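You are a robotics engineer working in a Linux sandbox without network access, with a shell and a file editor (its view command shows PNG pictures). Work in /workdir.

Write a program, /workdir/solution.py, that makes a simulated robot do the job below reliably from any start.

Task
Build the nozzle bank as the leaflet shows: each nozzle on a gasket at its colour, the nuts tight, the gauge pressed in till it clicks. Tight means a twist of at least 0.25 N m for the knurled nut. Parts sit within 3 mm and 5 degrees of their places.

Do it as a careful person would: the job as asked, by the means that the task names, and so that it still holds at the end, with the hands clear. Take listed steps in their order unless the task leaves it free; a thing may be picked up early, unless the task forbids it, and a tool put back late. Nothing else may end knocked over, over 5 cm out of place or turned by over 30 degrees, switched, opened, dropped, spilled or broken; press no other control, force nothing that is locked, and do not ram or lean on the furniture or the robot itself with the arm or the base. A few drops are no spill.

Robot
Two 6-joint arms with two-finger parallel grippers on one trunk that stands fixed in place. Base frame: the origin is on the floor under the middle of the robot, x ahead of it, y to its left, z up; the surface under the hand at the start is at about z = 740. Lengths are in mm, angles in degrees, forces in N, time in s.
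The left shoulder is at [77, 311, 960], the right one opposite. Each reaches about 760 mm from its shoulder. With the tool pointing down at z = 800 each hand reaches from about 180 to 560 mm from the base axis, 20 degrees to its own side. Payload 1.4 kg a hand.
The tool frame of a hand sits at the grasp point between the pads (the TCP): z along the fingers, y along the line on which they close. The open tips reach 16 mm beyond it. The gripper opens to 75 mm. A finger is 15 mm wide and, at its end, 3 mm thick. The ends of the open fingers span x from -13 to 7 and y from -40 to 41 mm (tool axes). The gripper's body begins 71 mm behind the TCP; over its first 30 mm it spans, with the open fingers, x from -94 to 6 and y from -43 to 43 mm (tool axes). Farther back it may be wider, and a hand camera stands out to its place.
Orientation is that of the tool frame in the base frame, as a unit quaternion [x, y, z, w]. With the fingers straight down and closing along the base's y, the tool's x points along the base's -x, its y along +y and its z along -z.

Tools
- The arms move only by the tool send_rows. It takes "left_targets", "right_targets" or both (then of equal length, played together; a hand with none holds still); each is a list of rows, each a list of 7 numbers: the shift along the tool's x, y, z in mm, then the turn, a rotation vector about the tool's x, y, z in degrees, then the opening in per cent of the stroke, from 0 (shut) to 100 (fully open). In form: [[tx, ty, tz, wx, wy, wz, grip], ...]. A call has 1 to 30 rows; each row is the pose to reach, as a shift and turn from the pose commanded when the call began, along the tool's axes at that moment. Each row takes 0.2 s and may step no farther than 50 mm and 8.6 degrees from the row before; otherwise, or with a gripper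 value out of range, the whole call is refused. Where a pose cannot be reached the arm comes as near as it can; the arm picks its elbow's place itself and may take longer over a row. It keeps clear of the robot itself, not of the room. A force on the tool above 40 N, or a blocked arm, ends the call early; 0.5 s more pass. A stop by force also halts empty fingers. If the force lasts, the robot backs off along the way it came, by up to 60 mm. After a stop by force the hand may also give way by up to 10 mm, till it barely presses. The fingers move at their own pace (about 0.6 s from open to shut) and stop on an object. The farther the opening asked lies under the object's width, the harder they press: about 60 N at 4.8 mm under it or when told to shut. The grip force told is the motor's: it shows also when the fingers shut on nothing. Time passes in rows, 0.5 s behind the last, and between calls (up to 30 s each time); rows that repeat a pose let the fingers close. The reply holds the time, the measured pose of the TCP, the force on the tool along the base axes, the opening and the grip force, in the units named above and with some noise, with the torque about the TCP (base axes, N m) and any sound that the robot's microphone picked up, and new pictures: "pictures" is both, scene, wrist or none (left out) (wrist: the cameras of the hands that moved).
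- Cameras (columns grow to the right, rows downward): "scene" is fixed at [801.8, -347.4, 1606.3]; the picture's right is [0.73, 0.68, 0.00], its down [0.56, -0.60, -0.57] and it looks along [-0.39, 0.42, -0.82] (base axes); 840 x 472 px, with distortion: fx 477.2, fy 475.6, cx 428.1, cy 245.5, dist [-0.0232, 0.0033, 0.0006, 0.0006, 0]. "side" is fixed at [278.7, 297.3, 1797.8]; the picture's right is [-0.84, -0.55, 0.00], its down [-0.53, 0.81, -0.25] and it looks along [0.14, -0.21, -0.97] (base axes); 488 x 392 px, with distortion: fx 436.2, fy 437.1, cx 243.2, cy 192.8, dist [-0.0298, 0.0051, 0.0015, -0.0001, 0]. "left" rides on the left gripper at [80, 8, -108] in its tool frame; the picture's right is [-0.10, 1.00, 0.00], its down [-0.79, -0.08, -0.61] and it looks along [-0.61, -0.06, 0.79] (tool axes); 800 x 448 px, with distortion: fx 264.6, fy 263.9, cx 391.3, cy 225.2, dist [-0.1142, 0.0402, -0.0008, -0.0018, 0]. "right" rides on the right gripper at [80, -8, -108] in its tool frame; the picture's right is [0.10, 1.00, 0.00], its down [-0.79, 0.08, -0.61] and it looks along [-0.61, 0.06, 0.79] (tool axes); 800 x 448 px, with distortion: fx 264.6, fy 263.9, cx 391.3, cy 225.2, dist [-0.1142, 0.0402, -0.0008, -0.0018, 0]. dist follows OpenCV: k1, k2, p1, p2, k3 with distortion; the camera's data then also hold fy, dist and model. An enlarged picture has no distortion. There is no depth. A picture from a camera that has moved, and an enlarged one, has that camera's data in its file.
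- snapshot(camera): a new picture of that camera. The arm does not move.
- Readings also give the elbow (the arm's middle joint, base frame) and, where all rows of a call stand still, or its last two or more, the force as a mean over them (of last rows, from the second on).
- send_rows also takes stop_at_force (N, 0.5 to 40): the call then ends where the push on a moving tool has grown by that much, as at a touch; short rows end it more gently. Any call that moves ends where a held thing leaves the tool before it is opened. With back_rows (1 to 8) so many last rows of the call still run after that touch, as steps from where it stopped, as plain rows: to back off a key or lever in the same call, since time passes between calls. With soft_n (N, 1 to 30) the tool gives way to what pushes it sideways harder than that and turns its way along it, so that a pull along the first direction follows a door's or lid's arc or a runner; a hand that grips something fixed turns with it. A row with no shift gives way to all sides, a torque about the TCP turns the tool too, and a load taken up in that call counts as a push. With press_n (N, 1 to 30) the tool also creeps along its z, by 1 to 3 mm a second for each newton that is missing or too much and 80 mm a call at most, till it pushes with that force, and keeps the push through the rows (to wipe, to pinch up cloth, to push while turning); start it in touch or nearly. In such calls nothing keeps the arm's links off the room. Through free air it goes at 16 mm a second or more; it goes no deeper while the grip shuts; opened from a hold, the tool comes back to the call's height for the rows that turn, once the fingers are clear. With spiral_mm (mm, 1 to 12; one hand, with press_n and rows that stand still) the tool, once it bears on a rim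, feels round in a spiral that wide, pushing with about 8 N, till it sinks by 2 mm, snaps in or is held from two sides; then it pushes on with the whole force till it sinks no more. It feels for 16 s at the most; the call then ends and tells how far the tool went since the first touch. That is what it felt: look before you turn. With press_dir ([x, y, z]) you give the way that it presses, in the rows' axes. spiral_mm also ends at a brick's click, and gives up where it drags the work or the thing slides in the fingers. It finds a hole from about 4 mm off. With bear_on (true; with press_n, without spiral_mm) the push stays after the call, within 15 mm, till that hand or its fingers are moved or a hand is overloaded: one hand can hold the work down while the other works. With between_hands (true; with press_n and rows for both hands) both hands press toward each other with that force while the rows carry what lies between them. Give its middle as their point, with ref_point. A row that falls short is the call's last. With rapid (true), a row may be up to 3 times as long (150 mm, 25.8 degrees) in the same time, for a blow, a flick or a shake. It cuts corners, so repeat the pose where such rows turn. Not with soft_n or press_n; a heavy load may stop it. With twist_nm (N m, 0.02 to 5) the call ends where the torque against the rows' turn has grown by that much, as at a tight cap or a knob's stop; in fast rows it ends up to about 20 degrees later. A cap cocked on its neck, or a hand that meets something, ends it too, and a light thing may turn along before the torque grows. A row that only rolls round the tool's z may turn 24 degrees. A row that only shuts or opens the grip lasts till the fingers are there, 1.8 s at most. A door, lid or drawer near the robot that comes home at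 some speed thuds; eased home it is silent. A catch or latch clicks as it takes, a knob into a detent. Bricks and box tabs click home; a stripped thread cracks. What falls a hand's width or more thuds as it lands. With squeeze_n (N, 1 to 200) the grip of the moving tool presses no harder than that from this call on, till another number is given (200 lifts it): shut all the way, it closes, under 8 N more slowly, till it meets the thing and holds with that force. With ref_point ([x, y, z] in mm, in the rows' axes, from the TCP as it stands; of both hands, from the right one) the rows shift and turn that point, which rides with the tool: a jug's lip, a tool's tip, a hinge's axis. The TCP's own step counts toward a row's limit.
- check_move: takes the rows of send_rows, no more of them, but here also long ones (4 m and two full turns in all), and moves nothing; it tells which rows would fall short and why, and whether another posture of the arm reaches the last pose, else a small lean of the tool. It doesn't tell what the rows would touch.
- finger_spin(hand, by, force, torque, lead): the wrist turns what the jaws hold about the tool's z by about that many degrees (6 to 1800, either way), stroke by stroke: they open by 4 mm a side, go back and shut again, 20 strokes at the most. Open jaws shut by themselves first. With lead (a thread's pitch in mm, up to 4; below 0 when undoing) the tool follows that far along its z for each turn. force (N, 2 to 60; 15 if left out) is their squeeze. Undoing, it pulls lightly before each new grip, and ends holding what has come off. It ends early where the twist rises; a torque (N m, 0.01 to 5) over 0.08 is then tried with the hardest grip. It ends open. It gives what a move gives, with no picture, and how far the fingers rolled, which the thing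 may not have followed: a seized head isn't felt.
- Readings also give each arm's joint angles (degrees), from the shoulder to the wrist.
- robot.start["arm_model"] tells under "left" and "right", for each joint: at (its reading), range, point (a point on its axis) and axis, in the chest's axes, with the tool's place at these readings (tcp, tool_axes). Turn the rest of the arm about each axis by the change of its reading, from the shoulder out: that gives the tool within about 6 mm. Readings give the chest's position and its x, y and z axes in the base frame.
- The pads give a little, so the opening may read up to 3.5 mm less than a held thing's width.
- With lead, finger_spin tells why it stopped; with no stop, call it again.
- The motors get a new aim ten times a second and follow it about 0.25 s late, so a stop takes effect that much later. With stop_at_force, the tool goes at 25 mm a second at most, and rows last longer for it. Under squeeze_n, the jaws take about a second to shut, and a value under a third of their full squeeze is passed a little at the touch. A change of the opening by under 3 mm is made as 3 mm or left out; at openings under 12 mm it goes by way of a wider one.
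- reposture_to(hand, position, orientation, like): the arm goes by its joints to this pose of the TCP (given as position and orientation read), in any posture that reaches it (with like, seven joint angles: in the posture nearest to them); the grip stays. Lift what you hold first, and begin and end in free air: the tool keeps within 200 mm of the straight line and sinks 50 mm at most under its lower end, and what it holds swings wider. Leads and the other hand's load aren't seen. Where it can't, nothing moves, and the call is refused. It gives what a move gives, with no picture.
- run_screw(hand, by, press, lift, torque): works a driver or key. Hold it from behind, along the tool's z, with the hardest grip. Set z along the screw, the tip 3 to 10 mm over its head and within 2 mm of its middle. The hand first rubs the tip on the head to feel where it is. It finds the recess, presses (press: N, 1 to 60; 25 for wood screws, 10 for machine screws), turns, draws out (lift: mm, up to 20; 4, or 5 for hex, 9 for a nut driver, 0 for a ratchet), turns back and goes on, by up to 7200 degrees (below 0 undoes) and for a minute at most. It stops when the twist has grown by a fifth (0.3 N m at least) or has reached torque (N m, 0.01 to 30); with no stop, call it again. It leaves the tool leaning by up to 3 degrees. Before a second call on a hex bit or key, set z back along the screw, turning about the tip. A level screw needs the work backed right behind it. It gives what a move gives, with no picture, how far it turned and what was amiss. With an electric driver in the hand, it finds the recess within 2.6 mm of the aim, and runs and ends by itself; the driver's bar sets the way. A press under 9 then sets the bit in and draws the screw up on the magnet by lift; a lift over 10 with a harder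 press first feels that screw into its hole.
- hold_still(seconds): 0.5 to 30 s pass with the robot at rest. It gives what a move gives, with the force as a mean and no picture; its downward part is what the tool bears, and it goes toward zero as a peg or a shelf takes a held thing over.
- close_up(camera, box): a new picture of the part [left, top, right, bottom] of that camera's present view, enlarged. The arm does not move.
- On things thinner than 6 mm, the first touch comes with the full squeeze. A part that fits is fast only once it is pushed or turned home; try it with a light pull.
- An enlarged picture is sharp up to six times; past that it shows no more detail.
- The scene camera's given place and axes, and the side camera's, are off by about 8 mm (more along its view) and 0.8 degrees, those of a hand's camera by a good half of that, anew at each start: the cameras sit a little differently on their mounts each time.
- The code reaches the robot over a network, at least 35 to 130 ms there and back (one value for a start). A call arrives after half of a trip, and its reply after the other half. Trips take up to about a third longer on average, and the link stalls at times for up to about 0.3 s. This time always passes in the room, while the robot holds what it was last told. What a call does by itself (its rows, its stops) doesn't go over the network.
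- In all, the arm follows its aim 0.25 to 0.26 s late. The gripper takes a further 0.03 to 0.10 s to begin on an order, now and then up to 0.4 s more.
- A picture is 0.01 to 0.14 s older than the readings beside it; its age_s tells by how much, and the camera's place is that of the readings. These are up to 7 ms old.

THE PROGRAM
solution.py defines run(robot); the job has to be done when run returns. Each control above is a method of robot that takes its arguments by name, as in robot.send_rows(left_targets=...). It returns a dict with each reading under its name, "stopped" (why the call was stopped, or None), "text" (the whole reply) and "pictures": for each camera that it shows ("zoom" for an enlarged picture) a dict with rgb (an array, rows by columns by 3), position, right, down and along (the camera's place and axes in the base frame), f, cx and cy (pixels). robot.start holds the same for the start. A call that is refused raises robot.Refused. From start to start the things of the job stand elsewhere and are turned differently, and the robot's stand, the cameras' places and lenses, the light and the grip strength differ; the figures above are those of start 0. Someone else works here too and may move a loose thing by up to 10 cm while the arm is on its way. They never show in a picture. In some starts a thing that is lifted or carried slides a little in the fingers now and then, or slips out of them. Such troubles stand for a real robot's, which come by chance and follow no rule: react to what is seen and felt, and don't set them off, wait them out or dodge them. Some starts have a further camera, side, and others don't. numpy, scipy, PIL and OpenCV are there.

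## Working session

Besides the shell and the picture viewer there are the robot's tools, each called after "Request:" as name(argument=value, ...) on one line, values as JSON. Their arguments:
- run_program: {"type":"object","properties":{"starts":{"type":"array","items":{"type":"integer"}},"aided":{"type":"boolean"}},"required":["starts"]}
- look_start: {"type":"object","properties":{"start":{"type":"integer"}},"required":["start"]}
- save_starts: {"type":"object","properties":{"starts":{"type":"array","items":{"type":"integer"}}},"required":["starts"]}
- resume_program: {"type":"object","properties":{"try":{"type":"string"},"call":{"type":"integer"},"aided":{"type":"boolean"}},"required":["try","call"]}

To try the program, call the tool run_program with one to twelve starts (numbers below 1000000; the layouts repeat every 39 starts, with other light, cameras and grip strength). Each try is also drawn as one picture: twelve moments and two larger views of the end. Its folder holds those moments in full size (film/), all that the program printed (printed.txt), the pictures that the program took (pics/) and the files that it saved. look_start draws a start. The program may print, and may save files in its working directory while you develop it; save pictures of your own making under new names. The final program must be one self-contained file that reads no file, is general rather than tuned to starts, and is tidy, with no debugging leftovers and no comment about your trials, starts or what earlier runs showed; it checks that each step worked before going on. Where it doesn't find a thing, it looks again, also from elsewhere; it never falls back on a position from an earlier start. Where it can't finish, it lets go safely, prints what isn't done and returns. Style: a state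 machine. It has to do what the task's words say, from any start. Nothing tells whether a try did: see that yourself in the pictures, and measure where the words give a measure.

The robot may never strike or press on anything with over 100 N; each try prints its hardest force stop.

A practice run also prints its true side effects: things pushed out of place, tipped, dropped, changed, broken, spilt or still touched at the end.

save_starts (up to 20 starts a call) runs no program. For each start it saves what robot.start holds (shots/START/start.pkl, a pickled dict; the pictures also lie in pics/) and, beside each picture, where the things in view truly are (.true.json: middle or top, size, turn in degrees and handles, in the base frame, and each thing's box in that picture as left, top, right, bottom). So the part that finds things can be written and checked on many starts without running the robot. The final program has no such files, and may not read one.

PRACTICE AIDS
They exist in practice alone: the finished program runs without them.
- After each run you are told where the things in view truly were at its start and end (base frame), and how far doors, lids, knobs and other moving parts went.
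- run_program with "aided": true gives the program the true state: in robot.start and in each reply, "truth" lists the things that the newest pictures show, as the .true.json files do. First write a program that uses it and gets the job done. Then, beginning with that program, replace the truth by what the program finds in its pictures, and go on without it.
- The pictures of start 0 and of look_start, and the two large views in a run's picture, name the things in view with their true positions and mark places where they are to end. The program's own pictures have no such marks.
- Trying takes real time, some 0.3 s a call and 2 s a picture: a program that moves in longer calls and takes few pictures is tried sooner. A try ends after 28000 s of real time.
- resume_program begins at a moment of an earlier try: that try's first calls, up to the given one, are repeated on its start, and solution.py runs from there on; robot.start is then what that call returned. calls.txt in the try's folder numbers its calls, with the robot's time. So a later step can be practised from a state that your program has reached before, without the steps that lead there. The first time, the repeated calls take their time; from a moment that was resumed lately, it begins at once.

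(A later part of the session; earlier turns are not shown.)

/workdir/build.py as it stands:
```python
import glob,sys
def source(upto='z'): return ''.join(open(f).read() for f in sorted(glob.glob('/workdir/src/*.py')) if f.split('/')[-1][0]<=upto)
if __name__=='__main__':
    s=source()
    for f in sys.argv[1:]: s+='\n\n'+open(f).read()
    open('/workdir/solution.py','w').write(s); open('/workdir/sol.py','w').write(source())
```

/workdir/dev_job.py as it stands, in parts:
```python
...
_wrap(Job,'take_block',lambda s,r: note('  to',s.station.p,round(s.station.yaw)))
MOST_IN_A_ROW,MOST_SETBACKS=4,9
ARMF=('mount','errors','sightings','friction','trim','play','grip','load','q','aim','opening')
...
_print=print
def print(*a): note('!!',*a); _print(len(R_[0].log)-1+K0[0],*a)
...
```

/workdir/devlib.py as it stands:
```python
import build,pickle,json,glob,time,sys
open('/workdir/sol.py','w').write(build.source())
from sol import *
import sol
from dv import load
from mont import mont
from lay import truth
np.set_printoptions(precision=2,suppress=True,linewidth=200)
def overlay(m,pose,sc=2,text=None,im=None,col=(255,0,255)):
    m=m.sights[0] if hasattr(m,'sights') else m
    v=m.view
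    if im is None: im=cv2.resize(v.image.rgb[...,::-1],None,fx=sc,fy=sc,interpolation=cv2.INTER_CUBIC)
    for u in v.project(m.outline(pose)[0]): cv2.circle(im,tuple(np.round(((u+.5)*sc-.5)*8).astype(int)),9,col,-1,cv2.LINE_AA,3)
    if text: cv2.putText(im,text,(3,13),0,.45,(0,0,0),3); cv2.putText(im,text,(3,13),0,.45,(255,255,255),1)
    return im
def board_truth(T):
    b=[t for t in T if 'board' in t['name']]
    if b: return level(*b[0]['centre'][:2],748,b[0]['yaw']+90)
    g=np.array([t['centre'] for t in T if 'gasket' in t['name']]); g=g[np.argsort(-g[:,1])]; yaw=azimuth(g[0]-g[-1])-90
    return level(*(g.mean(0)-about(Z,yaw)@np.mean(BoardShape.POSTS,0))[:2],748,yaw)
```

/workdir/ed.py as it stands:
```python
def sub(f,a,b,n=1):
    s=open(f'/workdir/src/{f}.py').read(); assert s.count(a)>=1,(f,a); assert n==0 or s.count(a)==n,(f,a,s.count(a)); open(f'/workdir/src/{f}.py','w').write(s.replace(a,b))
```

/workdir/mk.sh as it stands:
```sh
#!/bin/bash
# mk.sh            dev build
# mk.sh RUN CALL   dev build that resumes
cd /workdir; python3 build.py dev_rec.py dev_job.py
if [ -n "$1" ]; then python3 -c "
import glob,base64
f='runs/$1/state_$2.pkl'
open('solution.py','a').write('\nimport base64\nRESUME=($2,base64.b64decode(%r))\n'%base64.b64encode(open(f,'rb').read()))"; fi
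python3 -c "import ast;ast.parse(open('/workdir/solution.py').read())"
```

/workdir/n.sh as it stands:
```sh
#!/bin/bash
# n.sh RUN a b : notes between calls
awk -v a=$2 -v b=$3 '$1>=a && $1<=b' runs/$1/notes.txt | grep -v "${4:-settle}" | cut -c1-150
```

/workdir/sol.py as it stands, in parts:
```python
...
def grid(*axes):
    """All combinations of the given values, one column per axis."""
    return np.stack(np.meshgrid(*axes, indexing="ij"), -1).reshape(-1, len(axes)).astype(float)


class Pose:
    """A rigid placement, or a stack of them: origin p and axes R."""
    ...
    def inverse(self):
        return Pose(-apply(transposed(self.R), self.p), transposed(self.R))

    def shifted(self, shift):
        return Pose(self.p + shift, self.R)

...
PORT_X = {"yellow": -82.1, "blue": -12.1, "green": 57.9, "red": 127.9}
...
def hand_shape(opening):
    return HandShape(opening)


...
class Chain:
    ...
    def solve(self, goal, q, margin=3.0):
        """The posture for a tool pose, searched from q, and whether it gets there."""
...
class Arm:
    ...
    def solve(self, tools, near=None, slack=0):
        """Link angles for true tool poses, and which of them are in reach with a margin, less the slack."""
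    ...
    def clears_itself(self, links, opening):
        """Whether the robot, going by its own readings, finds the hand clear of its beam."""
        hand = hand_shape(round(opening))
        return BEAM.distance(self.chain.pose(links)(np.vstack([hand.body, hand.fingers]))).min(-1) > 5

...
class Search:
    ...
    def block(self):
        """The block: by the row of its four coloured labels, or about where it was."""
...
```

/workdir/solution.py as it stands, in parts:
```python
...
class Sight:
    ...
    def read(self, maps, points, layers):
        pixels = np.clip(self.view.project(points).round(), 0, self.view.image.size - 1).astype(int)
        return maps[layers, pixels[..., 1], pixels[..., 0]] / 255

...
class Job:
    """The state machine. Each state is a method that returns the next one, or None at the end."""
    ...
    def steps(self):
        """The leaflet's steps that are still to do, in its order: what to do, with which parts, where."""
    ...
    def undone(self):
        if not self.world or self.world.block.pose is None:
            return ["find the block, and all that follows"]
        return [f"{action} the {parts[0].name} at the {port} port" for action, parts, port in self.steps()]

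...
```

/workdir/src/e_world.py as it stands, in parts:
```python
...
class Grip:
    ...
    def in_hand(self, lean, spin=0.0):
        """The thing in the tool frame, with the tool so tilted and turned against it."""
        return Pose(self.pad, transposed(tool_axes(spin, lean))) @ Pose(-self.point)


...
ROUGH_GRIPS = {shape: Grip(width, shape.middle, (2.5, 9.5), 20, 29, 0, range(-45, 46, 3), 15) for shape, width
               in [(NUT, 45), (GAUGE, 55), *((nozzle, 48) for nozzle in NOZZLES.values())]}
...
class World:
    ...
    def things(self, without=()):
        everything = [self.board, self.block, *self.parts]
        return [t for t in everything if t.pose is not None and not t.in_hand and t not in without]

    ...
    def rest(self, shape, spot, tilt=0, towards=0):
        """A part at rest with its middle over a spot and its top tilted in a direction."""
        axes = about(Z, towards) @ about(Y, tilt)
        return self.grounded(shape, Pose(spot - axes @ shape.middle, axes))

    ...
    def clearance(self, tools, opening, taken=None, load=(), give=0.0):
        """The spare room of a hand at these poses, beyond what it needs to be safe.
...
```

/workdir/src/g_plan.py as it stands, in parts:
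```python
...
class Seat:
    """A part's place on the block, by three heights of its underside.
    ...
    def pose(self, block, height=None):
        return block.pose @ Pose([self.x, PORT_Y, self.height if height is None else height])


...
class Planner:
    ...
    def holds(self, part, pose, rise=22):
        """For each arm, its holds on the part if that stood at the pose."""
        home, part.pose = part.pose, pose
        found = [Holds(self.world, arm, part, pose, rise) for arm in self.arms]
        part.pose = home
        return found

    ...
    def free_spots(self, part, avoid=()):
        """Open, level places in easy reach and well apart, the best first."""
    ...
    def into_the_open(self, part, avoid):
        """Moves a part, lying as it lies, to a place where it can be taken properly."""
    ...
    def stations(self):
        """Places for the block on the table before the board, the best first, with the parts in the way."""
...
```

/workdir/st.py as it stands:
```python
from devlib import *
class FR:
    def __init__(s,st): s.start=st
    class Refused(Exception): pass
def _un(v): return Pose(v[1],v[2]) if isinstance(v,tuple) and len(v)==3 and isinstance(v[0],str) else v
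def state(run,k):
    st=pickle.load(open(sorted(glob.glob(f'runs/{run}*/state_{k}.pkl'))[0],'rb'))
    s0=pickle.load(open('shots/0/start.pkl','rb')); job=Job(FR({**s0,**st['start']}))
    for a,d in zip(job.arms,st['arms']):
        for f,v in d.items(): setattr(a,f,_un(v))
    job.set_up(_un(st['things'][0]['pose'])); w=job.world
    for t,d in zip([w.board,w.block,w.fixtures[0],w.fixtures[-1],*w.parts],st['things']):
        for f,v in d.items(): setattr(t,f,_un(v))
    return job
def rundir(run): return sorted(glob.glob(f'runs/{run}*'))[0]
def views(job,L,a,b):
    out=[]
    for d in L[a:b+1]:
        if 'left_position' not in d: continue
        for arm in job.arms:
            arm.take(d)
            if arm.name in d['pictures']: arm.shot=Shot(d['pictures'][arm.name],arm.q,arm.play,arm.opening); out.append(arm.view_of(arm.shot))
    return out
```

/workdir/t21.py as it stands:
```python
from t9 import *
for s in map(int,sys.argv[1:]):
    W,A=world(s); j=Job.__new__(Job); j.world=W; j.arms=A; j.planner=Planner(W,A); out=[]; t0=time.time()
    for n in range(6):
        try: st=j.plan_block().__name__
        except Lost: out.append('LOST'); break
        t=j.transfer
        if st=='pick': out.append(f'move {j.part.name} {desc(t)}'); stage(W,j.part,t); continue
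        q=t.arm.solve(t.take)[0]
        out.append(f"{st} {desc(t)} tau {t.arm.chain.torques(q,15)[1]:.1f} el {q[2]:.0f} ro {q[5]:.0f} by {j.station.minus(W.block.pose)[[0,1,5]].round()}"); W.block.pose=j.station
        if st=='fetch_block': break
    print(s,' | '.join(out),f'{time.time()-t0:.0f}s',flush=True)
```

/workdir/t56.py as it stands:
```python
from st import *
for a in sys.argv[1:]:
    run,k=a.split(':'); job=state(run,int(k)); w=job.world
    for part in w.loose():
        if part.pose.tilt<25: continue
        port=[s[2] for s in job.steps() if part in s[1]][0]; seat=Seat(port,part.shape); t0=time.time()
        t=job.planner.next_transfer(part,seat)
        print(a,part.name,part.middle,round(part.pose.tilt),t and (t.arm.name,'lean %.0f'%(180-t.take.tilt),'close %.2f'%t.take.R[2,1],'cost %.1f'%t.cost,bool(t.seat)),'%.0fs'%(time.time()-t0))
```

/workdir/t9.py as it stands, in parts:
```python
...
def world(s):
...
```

```bash
cd /workdir && python3 - <<'E'
from ed import sub
sub('g_plan','''        for spot in self.free_spots(part, avoid):
            shift = self.world.rest''','''        for spot in self.free_spots(part, avoid) if any(map(len, takes)) else []:
            shift = self.world.rest''')
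E
cat > t61.py <<'E'
from t9 import *
def case(s,kind,k,tilt,tw,c):
    W,A=world(s); P=Planner(W,A); st,bl=P.stations()[0]; W.block.pose=st
    for p in bl: p.pose=None
    groups=dict(gasket=W.gaskets,nozzle=W.nozzles,nut=W.nuts,gauge=[W.gauge])
    for kk,g in groups.items():
        if kk==kind: break
        for p,port in zip(g,PORT_X): p.port=port; p.pose=Seat(port,p.shape).pose(W.block)
    p=groups[kind][k]; p.pose=W.rest(p.shape,np.array(c,float),tilt,tw); g=ROUGH_GRIPS[p.shape]; pose=Pose(p.middle-p.shape.middle); p.pose=pose
    leans,spins=grid(range(-60,61,3),range(0,360,5)).T; tools=pose@g.in_hand(leans,spins).inverse(); hand=hand_shape(round(g.opening))
    body,tips=tools(hand.body),tools(hand.fingers)
    cols=dict(beam=W.room(body,W.fixtures[:1])-7,body=W.room(body,W.things())-7,table=body[...,2].min(-1)-747,tips=W.room(tips,W.things([W.board,p])+W.fixtures)-2.5)
    room=np.min(list(cols.values()),0); print(s,kind,c,st.p,round(st.yaw),'roomy',(room>0).sum(),room.max().round(1))
    for i in np.argsort(-room)[:4]:
        r=[a.solve(tools[i]) for a in A]
        print('   ',leans[i],spins[i],{k:round(v[i],1) for k,v in cols.items()},[(bool(ok),bool(a.clears_itself(q,g.opening))) for a,(q,ok) in zip(A,r)],'up',W.clearance(tools[i].shifted(22*Z),g.opening,p).round(1),'back',W.clearance(tools[i].shifted(-45*tools[i].axis),g.opening,p).round(1))
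case(0,'nozzle',2,97,-113,[269,17,752]); case(0,'nozzle',0,97,12,[242,-24,752]); case(2,'nozzle',2,97,65,[301,182,752]); case(3,'nozzle',2,97,-54,[255,14,752])
case(0,'nut',0,0,0,[259,4,750]); case(3,'nut',0,90,71,[253,164,760]); case(2,'nut',0,0,0,[252,60,750])
E
python3 t61.py
```

```text
0 nozzle [269, 17, 752] [308. -14. 740.] -114 roomy 10 3.7
    12.0 155.0 {'beam': np.float64(3.7), 'body': np.float64(23.0), 'table': np.float64(72.4), 'tips': np.float64(4.1)} [(False, True), (False, False)] up 4.5 back 11.0
    12.0 160.0 {'beam': np.float64(5.6), 'body': np.float64(23.0), 'table': np.float64(72.4), 'tips': np.float64(2.6)} [(False, True), (False, False)] up 6.2 back 10.7
    15.0 155.0 {'beam': np.float64(7.9), 'body': np.float64(22.4), 'table': np.float64(71.3), 'tips': np.float64(2.6)} [(False, True), (False, False)] up 7.7 back 10.0
    15.0 160.0 {'beam': np.float64(10.0), 'body': np.float64(22.4), 'table': np.float64(71.3), 'tips': np.float64(1.4)} [(False, True), (False, False)] up 5.9 back 9.9
0 nozzle [242, -24, 752] [308. -14. 740.] -114 roomy 5 2.4
    30.0 155.0 {'beam': np.float64(5.2), 'body': np.float64(11.5), 'table': np.float64(44.8), 'tips': np.float64(2.4)} [(False, True), (False, False)] up 12.7 back 5.0
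    27.0 160.0 {'beam': np.float64(2.5), 'body': np.float64(13.7), 'table': np.float64(51.6), 'tips': np.float64(1.5)} [(False, True), (False, False)] up 11.6 back 6.1
    33.0 155.0 {'beam': np.float64(10.9), 'body': np.float64(8.5), 'table': np.float64(37.9), 'tips': np.float64(1.2)} [(False, True), (False, False)] up 12.2 back 3.7
    30.0 160.0 {'beam': np.float64(8.1), 'body': np.float64(10.8), 'table': np.float64(44.8), 'tips': np.float64(0.2)} [(False, True), (False, False)] up 11.0 back 5.0
2 nozzle [301, 182, 752] [308.  42. 740.] 74 roomy 33 5.7
    0.0 165.0 {'beam': np.float64(23.0), 'body': np.float64(23.0), 'table': np.float64(74.9), 'tips': np.float64(5.7)} [(False, True), (False, False)] up 5.7 back 14.5
    -3.0 165.0 {'beam': np.float64(18.7), 'body': np.float64(23.0), 'table': np.float64(69.7), 'tips': np.float64(5.4)} [(False, False), (False, False)] up 5.4 back 15.7
    -6.0 165.0 {'beam': np.float64(13.5), 'body': np.float64(23.0), 'table': np.float64(64.4), 'tips': np.float64(5.1)} [(False, False), (False, False)] up 5.1 back 13.1
    -9.0 165.0 {'beam': np.float64(8.6), 'body': np.float64(23.0), 'table': np.float64(58.9), 'tips': np.float64(4.8)} [(False, False), (False, False)] up 4.8 back 8.0
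3 nozzle [255, 14, 752] [308.  98. 740.] 90 roomy 19 7.2
    15.0 180.0 {'beam': np.float64(10.8), 'body': np.float64(20.5), 'table': np.float64(71.3), 'tips': np.float64(7.2)} [(False, True), (False, False)] up 12.7 back 11.6
    12.0 180.0 {'beam': np.float64(6.1), 'body': np.float64(23.0), 'table': np.float64(72.4), 'tips': np.float64(8.8)} [(False, True), (False, False)] up 6.8 back 13.2
    18.0 180.0 {'beam': np.float64(15.7), 'body': np.float64(17.5), 'table': np.float64(70.1), 'tips': np.float64(5.7)} [(False, True), (False, False)] up 12.7 back 10.1
    21.0 180.0 {'beam': np.float64(20.8), 'body': np.float64(14.3), 'table': np.float64(64.7), 'tips': np.float64(4.1)} [(False, True), (False, False)] up 12.2 back 8.6
0 nut [259, 4, 750] [308. -14. 740.] -114 roomy 8 3.0
    18.0 155.0 {'beam': np.float64(3.0), 'body': np.float64(13.7), 'table': np.float64(68.2), 'tips': np.float64(3.6)} [(False, True), (False, False)] up 7.5 back 7.8
    21.0 155.0 {'beam': np.float64(7.7), 'body': np.float64(10.7), 'table': np.float64(62.9), 'tips': np.float64(2.1)} [(False, True), (False, False)] up 10.0 back 6.5
    18.0 160.0 {'beam': np.float64(5.1), 'body': np.float64(10.0), 'table': np.float64(68.2), 'tips': np.float64(1.6)} [(False, True), (False, False)] up 9.0 back 7.4
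    24.0 155.0 {'beam': np.float64(12.5), 'body': np.float64(7.9), 'table': np.float64(56.4), 'tips': np.float64(0.8)} [(False, True), (False, False)] up 8.1 back 3.3
3 nut [253, 164, 760] [308.  98. 740.] 90 roomy 24 8.8
    18.0 180.0 {'beam': np.float64(13.7), 'body': np.float64(8.8), 'table': np.float64(78.2), 'tips': np.float64(10.3)} [(False, True), (False, False)] up 13.1 back 14.7
    15.0 180.0 {'beam': np.float64(8.8), 'body': np.float64(12.1), 'table': np.float64(79.5), 'tips': np.float64(11.3)} [(False, False), (False, False)] up 15.9 back 18.4
    18.0 185.0 {'beam': np.float64(9.2), 'body': np.float64(10.0), 'table': np.float64(78.2), 'tips': np.float64(7.2)} [(False, True), (False, False)] up 14.1 back 13.9
    21.0 185.0 {'beam': np.float64(14.4), 'body': np.float64(7.1), 'table': np.float64(72.9), 'tips': np.float64(6.3)} [(False, True), (False, False)] up 10.9 back 10.5
2 nut [252, 60, 750] [308.  42. 740.] 74 roomy 17 6.0
    24.0 165.0 {'beam': np.float64(10.9), 'body': np.float64(6.0), 'table': np.float64(56.4), 'tips': np.float64(7.5)} [(False, True), (False, False)] up 6.0 back 2.7
    21.0 165.0 {'beam': np.float64(5.8), 'body': np.float64(9.3), 'table': np.float64(62.9), 'tips': np.float64(8.8)} [(False, True), (False, False)] up 9.3 back 6.9
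    21.0 170.0 {'beam': np.float64(9.3), 'body': np.float64(7.8), 'table': np.float64(62.9), 'tips': np.float64(5.4)} [(False, True), (False, False)] up 7.9 back 6.7
    18.0 170.0 {'beam': np.float64(4.2), 'body': np.float64(11.0), 'table': np.float64(68.2), 'tips': np.float64(6.9)} [(False, True), (False, False)] up 8.3 back 9.7
```

```bash
cd /workdir && cat > t61.py <<'E'
from t9 import *
def case(s,kind,k,tilt,tw,c):
    W,A=world(s); P=Planner(W,A); st,bl=P.stations()[0]; W.block.pose=st
    for p in bl: p.pose=None
    groups=dict(gasket=W.gaskets,nozzle=W.nozzles,nut=W.nuts,gauge=[W.gauge])
    for kk,g in groups.items():
        if kk==kind: break
        for p,port in zip(g,PORT_X): p.port=port; p.pose=Seat(port,p.shape).pose(W.block)
    p=groups[kind][k]; p.pose=W.rest(p.shape,np.array(c,float),tilt,tw); g=ROUGH_GRIPS[p.shape]; out=[]
    for x,z in ((2.5,9.5),(4.5,9.5),(4.5,12),(6,12)):
        g.pad[:]=x,0,z; p.grip=g; out.append([len(h) for h in P.holds(p,Pose(p.middle-p.shape.middle))])
    print(s,kind,c,out)
case(0,'nozzle',2,97,-113,[269,17,752]); case(0,'nozzle',0,97,12,[242,-24,752]); case(2,'nozzle',2,97,65,[301,182,752]); case(3,'nozzle',2,97,-54,[255,14,752]); case(2,'nozzle',0,97,-137,[217,-72,752])
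case(0,'nut',0,0,0,[259,4,750]); case(3,'nut',0,90,71,[253,164,760]); case(2,'nut',0,0,0,[252,60,750]); case(1,'nut',0,90,3,[255,-4,760]); case(3,'nut',0,90,-135,[253,153,760])
E
python3 t61.py
```

```text
0 nozzle [269, 17, 752] [[0, 0], [0, 0], [0, 0], [0, 0]]
0 nozzle [242, -24, 752] [[0, 0], [0, 0], [0, 0], [0, 0]]
2 nozzle [301, 182, 752] [[0, 0], [0, 0], [0, 0], [0, 0]]
3 nozzle [255, 14, 752] [[0, 0], [0, 0], [0, 0], [0, 0]]
2 nozzle [217, -72, 752] [[0, 0], [0, 0], [0, 0], [0, 0]]
0 nut [259, 4, 750] [[0, 0], [0, 0], [0, 0], [0, 0]]
3 nut [253, 164, 760] [[0, 0], [0, 0], [0, 0], [0, 0]]
2 nut [252, 60, 750] [[0, 0], [0, 0], [0, 0], [0, 0]]
1 nut [255, -4, 760] [[0, 0], [0, 0], [0, 0], [0, 0]]
3 nut [253, 153, 760] [[0, 0], [0, 0], [0, 0], [0, 0]]
```

```bash
cd /workdir && cat >> t61.py <<'E'
def case2(s,kind,k,tilt,tw,c):
    W,A=world(s); P=Planner(W,A); st,bl=P.stations()[0]; W.block.pose=st
    for p in bl: p.pose=None
    groups=dict(gasket=W.gaskets,nozzle=W.nozzles,nut=W.nuts,gauge=[W.gauge])
    for kk,g in groups.items():
        if kk==kind: break
        for p,port in zip(g,PORT_X): p.port=port; p.pose=Seat(port,p.shape).pose(W.block)
    p=groups[kind][k]; p.pose=W.rest(p.shape,np.array(c,float),tilt,tw); g=ROUGH_GRIPS[p.shape]; g.pad[:]=4.5,0,9.5; pose=Pose(p.middle-p.shape.middle); p.pose=pose
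    leans,spins=grid(range(-60,61,3),range(-90,91,5)).T; tools=pose@g.in_hand(leans,spins).inverse(); hand=hand_shape(round(g.opening))
    body,tips=tools(hand.body),tools(hand.fingers)
    cols=dict(beam=W.room(body,W.fixtures[:1])-7,body=W.room(body,W.things())-7,table=body[...,2].min(-1)-747,tips=W.room(tips,W.things([W.board,p])+W.fixtures)-2.5)
    room=np.min(list(cols.values()),0); print(s,kind,c,st.p,round(st.yaw),'roomy',(room>0).sum(),room.max().round(1))
    for i in np.argsort(-room)[:2]:
        r=[a.solve(tools[i]) for a in A]
        print('   ',leans[i],spins[i],{k:float(round(v[i],1)) for k,v in cols.items()},[(bool(ok),bool(a.clears_itself(q,g.opening)),q.round()) for a,(q,ok) in zip(A,r)],'up',W.clearance(tools[i].shifted(22*Z),g.opening,p).round(1),'back',W.clearance(tools[i].shifted(-45*tools[i].axis),g.opening,p).round(1))
case2(2,'nozzle',2,97,65,[301,182,752]); case2(3,'nozzle',2,97,-54,[255,14,752]);case2(0,'nut',0,0,0,[259,4,750]); case2(3,'nut',0,90,71,[253,164,760])
E
sed -i 's/^case(/#case(/' t61.py; python3 t61.py
```

```text
2 nozzle [301, 182, 752] [308.  42. 740.] 74 roomy 0 -3.9
    48.0 -25.0 {'beam': -3.9, 'body': 23.0, 'table': 3.9, 'tips': -3.8} [(False, False, array([ 27.,  20., 173., -61.,  91.,   1.])), (False, False, array([ 74.,  84.,  22.,  80., 137., 102.]))] up -14.8 back -33.1
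    21.0 -20.0 {'beam': -2.8, 'body': 23.0, 'table': 65.5, 'tips': -4.8} [(True, False, array([ 27.,  15., 146.,  -2.,  92.,   6.])), (False, False, array([ 65.,  85.,  14.,  80., 111.,  85.]))] up -2.7 back -5.8
3 nozzle [255, 14, 752] [308.  98. 740.] 90 roomy 0 -6.6
    0.0 0.0 {'beam': -5.5, 'body': 16.1, 'table': 74.9, 'tips': -6.6} [(True, False, array([ 50.,  39., 106.,  36.,  90.,  50.])), (True, False, array([52., 42., 99., 39., 90., 52.]))] up 1.9 back 17.2
    0.0 -5.0 {'beam': -7.4, 'body': 16.1, 'table': 74.9, 'tips': -8.0} [(True, False, array([ 50.,  39., 105.,  36.,  90.,  45.])), (True, False, array([ 52.,  42., 100.,  38.,  90.,  57.]))] up 0.9 back 15.4
0 nut [259, 4, 750] [308. -14. 740.] -114 roomy 0 -7.4
    51.0 -55.0 {'beam': -5.2, 'body': 23.0, 'table': -5.0, 'tips': -7.4} [(False, False, array([ 57.,  28., 155., -54.,  91.,   1.])), (False, False, array([ 70.,  58.,  78.,  79., 129., 118.]))] up -12.7 back -31.8
    51.0 -50.0 {'beam': -8.3, 'body': 23.0, 'table': -5.0, 'tips': -5.4} [(False, False, array([ 59.,  28., 154., -53.,  97.,   5.])), (False, False, array([ 71.,  56.,  82.,  74., 132., 118.]))] up -20.1 back -33.0
3 nut [253, 164, 760] [308.  98. 740.] 90 roomy 0 -4.8
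    -12.0 0.0 {'beam': 22.1, 'body': -4.2, 'table': 61.0, 'tips': -4.8} [(True, True, array([ 26.,  31., 122.,  38.,  85.,  26.])), (False, True, array([59., 92.,  2., 88., 80., 59.]))] up -0.6 back 5.6
    -15.0 0.0 {'beam': 23.0, 'body': -4.3, 'table': 55.1, 'tips': -6.5} [(True, True, array([ 26.,  34., 119.,  41.,  84.,  25.])), (False, True, array([58., 92.,  2., 88., 77., 58.]))] up -1.1 back 4.6
```

```bash
cd /workdir && for r in 031_start8 031_start24 031_start18; do ls runs/$r | grep state_ | tr '\n' ' '; echo; done; head -3 runs/031_start8/calls.txt | cut -c1-200; sed -n 334,336p runs/031_start8/calls.txt | cut -c1-200; ./n.sh 031_start18 180 215; ./n.sh 031_start24 425 450
```

```text
state_116.pkl state_142.pkl state_162.pkl state_182.pkl state_199.pkl state_253.pkl state_271.pkl state_334.pkl state_38.pkl state_398.pkl state_461.pkl state_52.pkl state_79.pkl state_97.pkl 
state_110.pkl state_134.pkl state_156.pkl state_179.pkl state_199.pkl state_254.pkl state_318.pkl state_338.pkl state_357.pkl state_378.pkl state_38.pkl state_432.pkl state_448.pkl state_511.pkl state_58.pkl 
state_108.pkl state_142.pkl state_162.pkl state_187.pkl state_217.pkl state_242.pkl state_317.pkl state_36.pkl state_48.pkl state_63.pkl state_87.pkl 
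1 3.4 s send_rows
2 5.5 s send_rows
3 6.3 s send_rows
334 620.0 s close_up
335 626.3 s send_rows
336 627.1 s send_rows
182   height 54.0
182   insert green True [ 0.3 -0.4  4. ]
187   fit block 0.65 0.92 [-1.3 -0.5  0.3 -0.1  0.1  0. ]
187   fit gasket 0.63 0.90 [ 0.5  0.4 -0.3  0.4  0.7  0. ]
187   sits gasket green True False
187 PICK gasket
189   fit gasket 0.72 1.00 [-1.6 -0.8  1.1  1.7 -1.3  0. ]
198   round left gasket 0 [0.2 2.  1.9]
200   shut 27.5 13.7
201 FIT gasket
205   fit gasket 0.32 1.00 [-0.5 -0.2 -1.4 10.3 -0.9  1.5]
205 !! Setback: the gasket does not sit in the fingers as it should
205 RECOVER gasket
210   fit gasket 0.56 1.00 [ 0.6 -0.3 -2.7  8.9 -0.4  1.2]
215   fit gasket 0.70 1.00 [ 0.3 -1.6 -0.2 -0.2 -1.   0. ]
426   fit block 0.61 0.67 [ 0.1 -2.1  0.8 -0.1  0.2 -0.1]
426   fit blue 0.58 1.00 [ 0.5  0.   1.7 -0.4 -1.6  0. ]
426   sits blue nozzle blue True False
429   fit block 0.63 0.68 [ 0.2 -0.2  0.8  0.1 -0.1 -0. ]
429   fit green 0.64 1.00 [ 0.1  0.2  1.2 -0.5 -0.9  0. ]
429   sits green nozzle green True False
432   fit block 0.63 0.67 [-0.2 -0.4  0.2  0.   0.2  0. ]
432   fit red 0.62 1.00 [ 0.   0.1  0.4 -0.4 -1.1 -0. ]
432   sits red nozzle red True False
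432 PICK yellow nozzle
434   fit yellow 0.60 1.00 [-0.7  0.3  0.4  0.1 -0.3  0.6]
446 !! Setback: the left arm was stopped: stopped in row 9 (left hand): the force on the tool passed its limit at 41 N (the readings are from after th
446 RECOVER yellow nozzle
448 PICK yellow nozzle
450   fit yellow 0.53 1.00 [-0.3 -0.8  0.1  0.  -0.1 -0.2]
```

```bash
cd /workdir && cat > mkm.py <<'E'
# mkm.py RUN:K:stop[:flag] ... : dev build with several resume states, chosen by time
import sys,os,base64
os.system('./mk.sh'); R=[]
for a in sys.argv[1:]:
    run,k,stop,*flag=a.split(':'); t=float([l for l in open(f'runs/{run}/calls.txt') if l.split()[0]==k][0].split()[1])
    R.append((t,int(k),base64.b64encode(open(f'runs/{run}/state_{k}.pkl','rb').read()),int(stop),flag)); print(run,k,t)
open('solution.py','a').write('''
import base64
RESUMES=%r
_run=run
def run(robot):
    global RESUME
    t,k,b,stop,flag=min(RESUMES,key=lambda r:abs(r[0]-robot.start['time_s'])); RESUME=(k,base64.b64decode(b)); _print(t,robot.start['time_s'])
    ch=Job.choose
    Job.choose=lambda s: None if len(s.steps())<=stop else ch(s)
    if 'rough' in flag:
        nt=Planner.next_transfer; n=[0]
        def f(s,part,seat,avoid=()):
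            n[0]+=1
            return s.into_the_open(part,avoid) if n[0]==1 else nt(s,part,seat,avoid)
        Planner.next_transfer=f
    _run(robot)
'''%R)
E
cat > t62.py <<'E'
from st import *
for a in sys.argv[1:]:
    run,k=a.split(':'); job=state(run,int(k)); print(a,len(job.steps()),job.undone()[0])
E
python3 t62.py 031_start8:334 031_start24:432 031_start18:187 031_start24:38; python3 t56.py 031_start8:334 031_start24:432
```

```text
031_start8:334 10 put on the yellow nozzle at the yellow port
031_start24:432 10 put on the yellow nozzle at the yellow port
031_start18:187 14 put on the gasket at the red port
031_start24:38 17 put on the gasket at the red port
031_start8:334 yellow nozzle [477.76 215.84 760.36] 97 ('left', 'lean 38', 'close 0.17', 'cost 9.0', True) 2s
031_start8:334 gauge [422.25 -98.31 762.58] 34 ('right', 'lean 21', 'close -0.36', 'cost 3.3', True) 2s
031_start24:432 yellow nozzle [403.2  247.03 760.36] 97 ('left', 'lean 20', 'close -0.34', 'cost 4.3', False) 8s
```

```bash
cd /workdir && python3 mkm.py 031_start8:334:9 031_start24:432:9:rough 031_start18:187:13 031_start24:38:16
```

```text
031_start8 334 620.0
031_start24 432 851.7
031_start18 187 357.8
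031_start24 38 65.4
```

Request:
resume_program(try="031_start24", call=432, aided=true)

```text
start 24: the program ran to its end; ended at 1042 s after 91 calls; force stops 0; side effects: none; picture: runs/032_start24/film.png
truly, at the start (base frame, mm): manifold block middle [534.0, 186.0, 778.0], turned 87.0 degrees; white gasket middle [400.0, 223.0, 759.0], turned -90.0 degrees; yellow nozzle middle [446.0, 250.0, 769.0], turned 67.0 degrees; white gasket middle [400.0, 161.0, 759.0], turned -90.0 degrees; blue nozzle middle [276.0, 257.0, 761.0], turned 64.0 degrees; white gasket middle [400.0, 2.0, 759.0], turned -90.0 degrees; green nozzle middle [398.0, 290.0, 769.0], turned -90.0 degrees; white gasket middle [400.0, -60.0, 759.0], turned -90.0 degrees; red nozzle middle [457.0, 393.0, 769.0], turned -42.0 degrees; knurled nut middle [421.0, -241.0, 758.0], turned -150.0 degrees; knurled nut middle [373.0, -313.0, 755.0], turned -162.0 degrees; knurled nut middle [502.0, -176.0, 758.0], turned 42.0 degrees; knurled nut middle [544.0, -311.0, 757.0], turned 41.0 degrees; vacuum gauge middle [361.0, -124.0, 759.0], turned -138.0 degrees; nozzle bank board middle [518.0, 55.0, 754.0], turned -90.0 degrees
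truly, at the end (base frame, mm): manifold block middle [283.0, 17.0, 770.0], turned 87.0 degrees; white gasket middle [285.0, 133.0, 792.0], turned 14.0 degrees; yellow nozzle middle [273.0, -77.0, 815.0], turned -151.0 degrees; white gasket middle [282.0, 63.0, 792.0], turned -97.0 degrees; blue nozzle middle [278.0, -7.0, 815.0], turned 64.0 degrees; white gasket middle [277.0, -6.0, 792.0], turned -98.0 degrees; green nozzle middle [282.0, 63.0, 815.0], turned -24.0 degrees; white gasket middle [273.0, -77.0, 792.0], turned -91.0 degrees; red nozzle middle [285.0, 133.0, 815.0], turned -50.0 degrees; knurled nut middle [421.0, -241.0, 758.0], turned -150.0 degrees; knurled nut middle [373.0, -313.0, 755.0], turned -162.0 degrees; knurled nut middle [502.0, -176.0, 758.0], turned 42.0 degrees; knurled nut middle [544.0, -311.0, 757.0], turned 41.0 degrees; vacuum gauge middle [361.0, -124.0, 759.0], turned -138.0 degrees; nozzle bank board middle [518.0, 55.0, 754.0], turned -90.0 degrees; gas meter middle [190.0, -735.0, 940.0], turned 180.0 degrees
851.7 851.7
446 Setback: the yellow nozzle is not where it was
523 Not done: put on the nut at the red port; put on the nut at the green port; put on the nut at the blue port; put on the nut at the yellow port; tighten the nut at the red port; tighten the nut at the green port; tighten the nut at the blue port; tighten the nut at the yellow port; press in the gauge at the gauge port
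```

Request:
resume_program(try="031_start24", call=38, aided=true)

```text
start 24: the program ran to its end; ended at 139 s after 36 calls; force stops 0; side effects: none; picture: runs/033_start24/film.png
truly, at the start (base frame, mm): manifold block middle [534.0, 186.0, 778.0], turned 87.0 degrees; white gasket middle [400.0, 223.0, 759.0], turned -90.0 degrees; yellow nozzle middle [446.0, 250.0, 769.0], turned 67.0 degrees; white gasket middle [400.0, 161.0, 759.0], turned -90.0 degrees; blue nozzle middle [276.0, 257.0, 761.0], turned 64.0 degrees; white gasket middle [400.0, 2.0, 759.0], turned -90.0 degrees; green nozzle middle [398.0, 290.0, 769.0], turned -90.0 degrees; white gasket middle [400.0, -60.0, 759.0], turned -90.0 degrees; red nozzle middle [457.0, 393.0, 769.0], turned -42.0 degrees; knurled nut middle [421.0, -241.0, 758.0], turned -150.0 degrees; knurled nut middle [373.0, -313.0, 755.0], turned -162.0 degrees; knurled nut middle [502.0, -176.0, 758.0], turned 42.0 degrees; knurled nut middle [544.0, -311.0, 757.0], turned 41.0 degrees; vacuum gauge middle [361.0, -124.0, 759.0], turned -138.0 degrees; nozzle bank board middle [518.0, 55.0, 754.0], turned -90.0 degrees
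truly, at the end (base frame, mm): manifold block middle [284.0, 16.0, 770.0], turned 82.0 degrees; white gasket middle [296.0, 132.0, 792.0], turned -52.0 degrees; yellow nozzle middle [446.0, 250.0, 769.0], turned 67.0 degrees; white gasket middle [400.0, 161.0, 759.0], turned -90.0 degrees; blue nozzle middle [276.0, 257.0, 761.0], turned 64.0 degrees; white gasket middle [400.0, 2.0, 759.0], turned -90.0 degrees; green nozzle middle [398.0, 290.0, 769.0], turned -90.0 degrees; white gasket middle [400.0, -60.0, 759.0], turned -90.0 degrees; red nozzle middle [457.0, 393.0, 769.0], turned -42.0 degrees; knurled nut middle [421.0, -241.0, 758.0], turned -150.0 degrees; knurled nut middle [373.0, -313.0, 755.0], turned -162.0 degrees; knurled nut middle [502.0, -176.0, 758.0], turned 42.0 degrees; knurled nut middle [544.0, -311.0, 757.0], turned 41.0 degrees; vacuum gauge middle [361.0, -124.0, 759.0], turned -138.0 degrees; nozzle bank board middle [518.0, 55.0, 754.0], turned -90.0 degrees; gas meter middle [190.0, -735.0, 940.0], turned 180.0 degrees
65.4 65.4
74 Not done: put on the gasket at the green port; put on the gasket at the blue port; put on the gasket at the yellow port; put on the red nozzle at the red port; put on the green nozzle at the green port; put on the blue nozzle at the blue port; put on the yellow nozzle at the yellow port; put on the nut at the red port; put on the nut at the green port; put on the nut at the blue port; put on the nut at the yellow port; tighten the nut at the red port; tighten the nut at the green port; tighten the nut at the blue port; tighten the nut at the yellow port; press in the gauge at the gauge port
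```

```bash
cd /workdir; for r in runs/032* runs/033*; do echo $r; grep -v settle $r/notes.txt | cut -c1-150 | head -70; done
```

```text
runs/032_start24
432 PICK yellow nozzle
434   fit yellow 0.51 1.00 [ 0.8  0.7 -0.6  0.  -0.1  0.7]
436   round left yellow nozzle 0 [ 0.4 -0.4 -0.2]
438   shut 26.4 16.4
439 SET_DOWN yellow nozzle
441   fit yellow 0.20 1.00 [  0.9  -0.1  -5.3  -0.6 -24.5   1.7]
446   fit yellow 0.32 1.00 [ 4.5  8.5  0.2 -0.4 -0.9 19.6]
446 !! Setback: the yellow nozzle is not where it was
446 RECOVER yellow nozzle
448 SURVEY 
485   fit beam 0.58 0.57 [ 1.6 -0.2  1.8 -0.  -0.   0.1]
485   fit block 0.65 0.71 [-0.6 -4.4  0.4 -0.  -0.  -1.3]
485   fit block 0.64 0.71 [-0.5 -4.4  0.4 -0.  -0.1 -1.3]
485   fit block 0.65 0.71 [-0.5  1.9 -1.5  0.2  0.   0.1]
485   fit block 0.65 0.70 [-0.6  2.  -1.4  0.3  0.2  0.1]
485   missing [] [9, 9]
485 INSPECT yellow nozzle
488   fit block 0.64 0.68 [ 0.1  0.8 -0.1 -0.2 -0.  -0. ]
488   fit gasket 0.53 0.92 [ 0.2 -0.1 -1.  -0.5 -0.6 -0. ]
488   sits gasket yellow True False
492   fit block 0.60 0.67 [ 0.1 -2.4  0.5 -0.2  0.2  0. ]
492   fit blue 0.64 1.00 [ 0.1  0.3  0.9  0.  -0.8  0. ]
492   sits blue nozzle blue True False
495   fit block 0.64 0.68 [ 0.   0.1  0.6  0.1 -0.1 -0.1]
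495   fit green 0.63 1.00 [ 0.2  0.2  0.9 -0.6 -1.1  0. ]
495   sits green nozzle green True False
498   fit block 0.64 0.68 [-0.2 -0.2 -0.3  0.   0.2 -0.1]
498   fit red 0.62 1.00 [ 0.2  0.3  0.6  0.1 -1.7 -0. ]
498   sits red nozzle red True False
498 PICK yellow nozzle
500   fit yellow 0.55 1.00 [-0.2 -0.4 -0.2 -0.1 -0.5 -0.6]
502   round left yellow nozzle 37 [1.3 0.6 0.4]
504   shut 19.1 16.9
505 FIT yellow nozzle
508   fit yellow 0.43 1.00 [-3.1 -1.   7.2  0.5  4.7  0.5]
508   fit block 0.74 0.22 [-0.2  1.  -0.8  0.4 -0.2 -0.1]
518   height 54.8
518   insert yellow True [-1.5 -1.   1.1]
523   fit block 0.71 0.37 [ 1.1  1.1 -0.3  0.2 -0.5  0.1]
523   fit yellow 0.61 1.00 [ 0.1  0.1  1.2 -1.  -0.1  0. ]
523   sits yellow nozzle yellow True False
523 !! Not done: put on the nut at the red port; put on the nut at the green port; put on the nut at the blue port; put on the nut at the yellow port;
runs/033_start24
38 FETCH_BLOCK 
41   fit block 0.60 0.65 [ 0.5 -0.1 -0.  -0.1  0.  -0.1]
44   round left block 16 [1.  0.9 0.1]
46   shut 31.3 58.3
46   to [284.   0. 740.] 82
49   fit block 0.63 0.52 [-0.5 -0.1  0.7 -0.  -0.4  0.2]
49   lifted 817.0 [529.1 164.8 804.7] 1.3 [ 16.2  53.3  53.3  64.2  81.  -35.8] 17.200492320205626
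52   fit block 0.69 0.51 [-0.1  0.2  0.  -0.3 -0.2 -0. ]
57   fit block 0.65 0.61 [ 0.7 -3.9  0.4 -0.1  0.1 -0. ]
57   left block [282.9  -5.4 740.4] 82
57 PICK gasket
59   fit gasket 0.70 1.00 [ 0.9 -0.3  1.1 -1.  -1.5  0. ]
61   round left gasket 0 [0.6 0.1 1.1]
63   shut 27.8 14.3
64 FIT gasket
67   fit gasket 0.61 1.00 [-1.1  0.2 -0.3 -2.4 -0.5 -0.4]
67   fit block 0.65 0.82 [-0.4  0.8 -0.   0.1 -0.   0. ]
69   height 51.2
69   insert red True [-0.2 -0.3  1.2]
74   fit block 0.62 0.97 [-0.3  0.4  0.6 -0.  -0.   0. ]
74   fit gasket 0.52 0.92 [-0.6  0.   0.6 -0.6  0.  -0. ]
74   sits gasket red True False
74 !! Not done: put on the gasket at the green port; put on the gasket at the blue port; put on the gasket at the yellow port; put on the red nozzle a
```

```bash
cd /workdir && for r in runs/031* runs/028*; do echo $r $(stat -c %y $r/pics/$(ls $r/pics | head -1) $r/notes.txt $r/film.png | cut -c12-19) $(tail -1 $r/calls.txt | cut -c1-30) $(du -sh $r | cut -f1); done; df -h /workdir | tail -1
```

```text
runs/031_start12 00:00:00 12:16:03 00:00:00 792 1555.5 s send_rows 162M
runs/031_start16 00:00:00 12:17:11 00:00:00 817 1584.3 s send_rows 175M
runs/031_start18 00:00:00 11:43:13 00:00:00 346 682.3 s send_rows 79M
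runs/031_start19 00:00:00 12:09:06 00:00:00 660 1298.8 s send_rows 116M
runs/031_start21 00:00:00 12:09:30 00:00:00 707 1315.7 s send_rows 124M
runs/031_start24 00:00:00 11:52:32 00:00:00 525 1042.5 s send_rows 208M
runs/031_start25 00:00:00 12:15:19 00:00:00 785 1534.9 s send_rows 157M
runs/031_start8 00:00:00 11:49:07 00:00:00 473 894.2 s send_rows 186M
runs/028_start14 00:00:00 10:22:57 00:00:00 671 1352.4 s send_rows 112M
runs/028_start17 00:00:00 10:36:51 00:00:00 878 1803.7 s send_rows 171M
runs/028_start22 00:00:00 10:31:06 00:00:00 800 1593.6 s send_rows 149M
runs/028_start23 00:00:00 10:24:04 00:00:00 691 1337.6 s send_rows 135M
runs/028_start26 00:00:00 10:38:45 00:00:00 975 2024.4 s send_rows 213M
runs/028_start27 00:00:00 10:40:30 00:00:00 961 1937.6 s send_rows 209M
runs/028_start5 00:00:00 10:30:09 00:00:00 839 1692.7 s send_rows 168M
runs/028_start8 00:00:00 09:57:04 00:00:00 354 764.4 s send_rows 143M
/dev/vda        252G   11G   71G  13% /
```

```bash
cd /workdir && sed -i 's/^MOST_IN_A_ROW,MOST_SETBACKS=4,9/MOST_IN_A_ROW,MOST_SETBACKS=5,12/' dev_job.py && ./mk.sh && python3 t21.py 1 9 28
```

```text
1 fetch_block l20>20:1.3 tau 19.2 el 72 ro -19 by [-234. -169.   -2.] 0s
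9 slide_block l28>28:5.2 tau 21.8 el 49 ro 3 by [-30.  20.   0.] | move yellow nozzle l0>0:0.0 | slide_block l20>20:2.2 tau 21.1 el 48 ro 2 by [  0. 120.   0.] | fetch_block l24>24:2.3 tau 19.4 el 73 ro -29 by [-263. -197.    0.] 33s
28 slide_block l28>28:5.2 tau 21.8 el 49 ro 3 by [-30.  20.   0.] | move yellow nozzle l0>0:0.0 | slide_block l20>20:2.2 tau 21.1 el 48 ro 3 by [ 0. 60.  0.] | fetch_block l24>24:3.7 tau 19.9 el 68 ro -23 by [-263. -151.    0.] 32s
```

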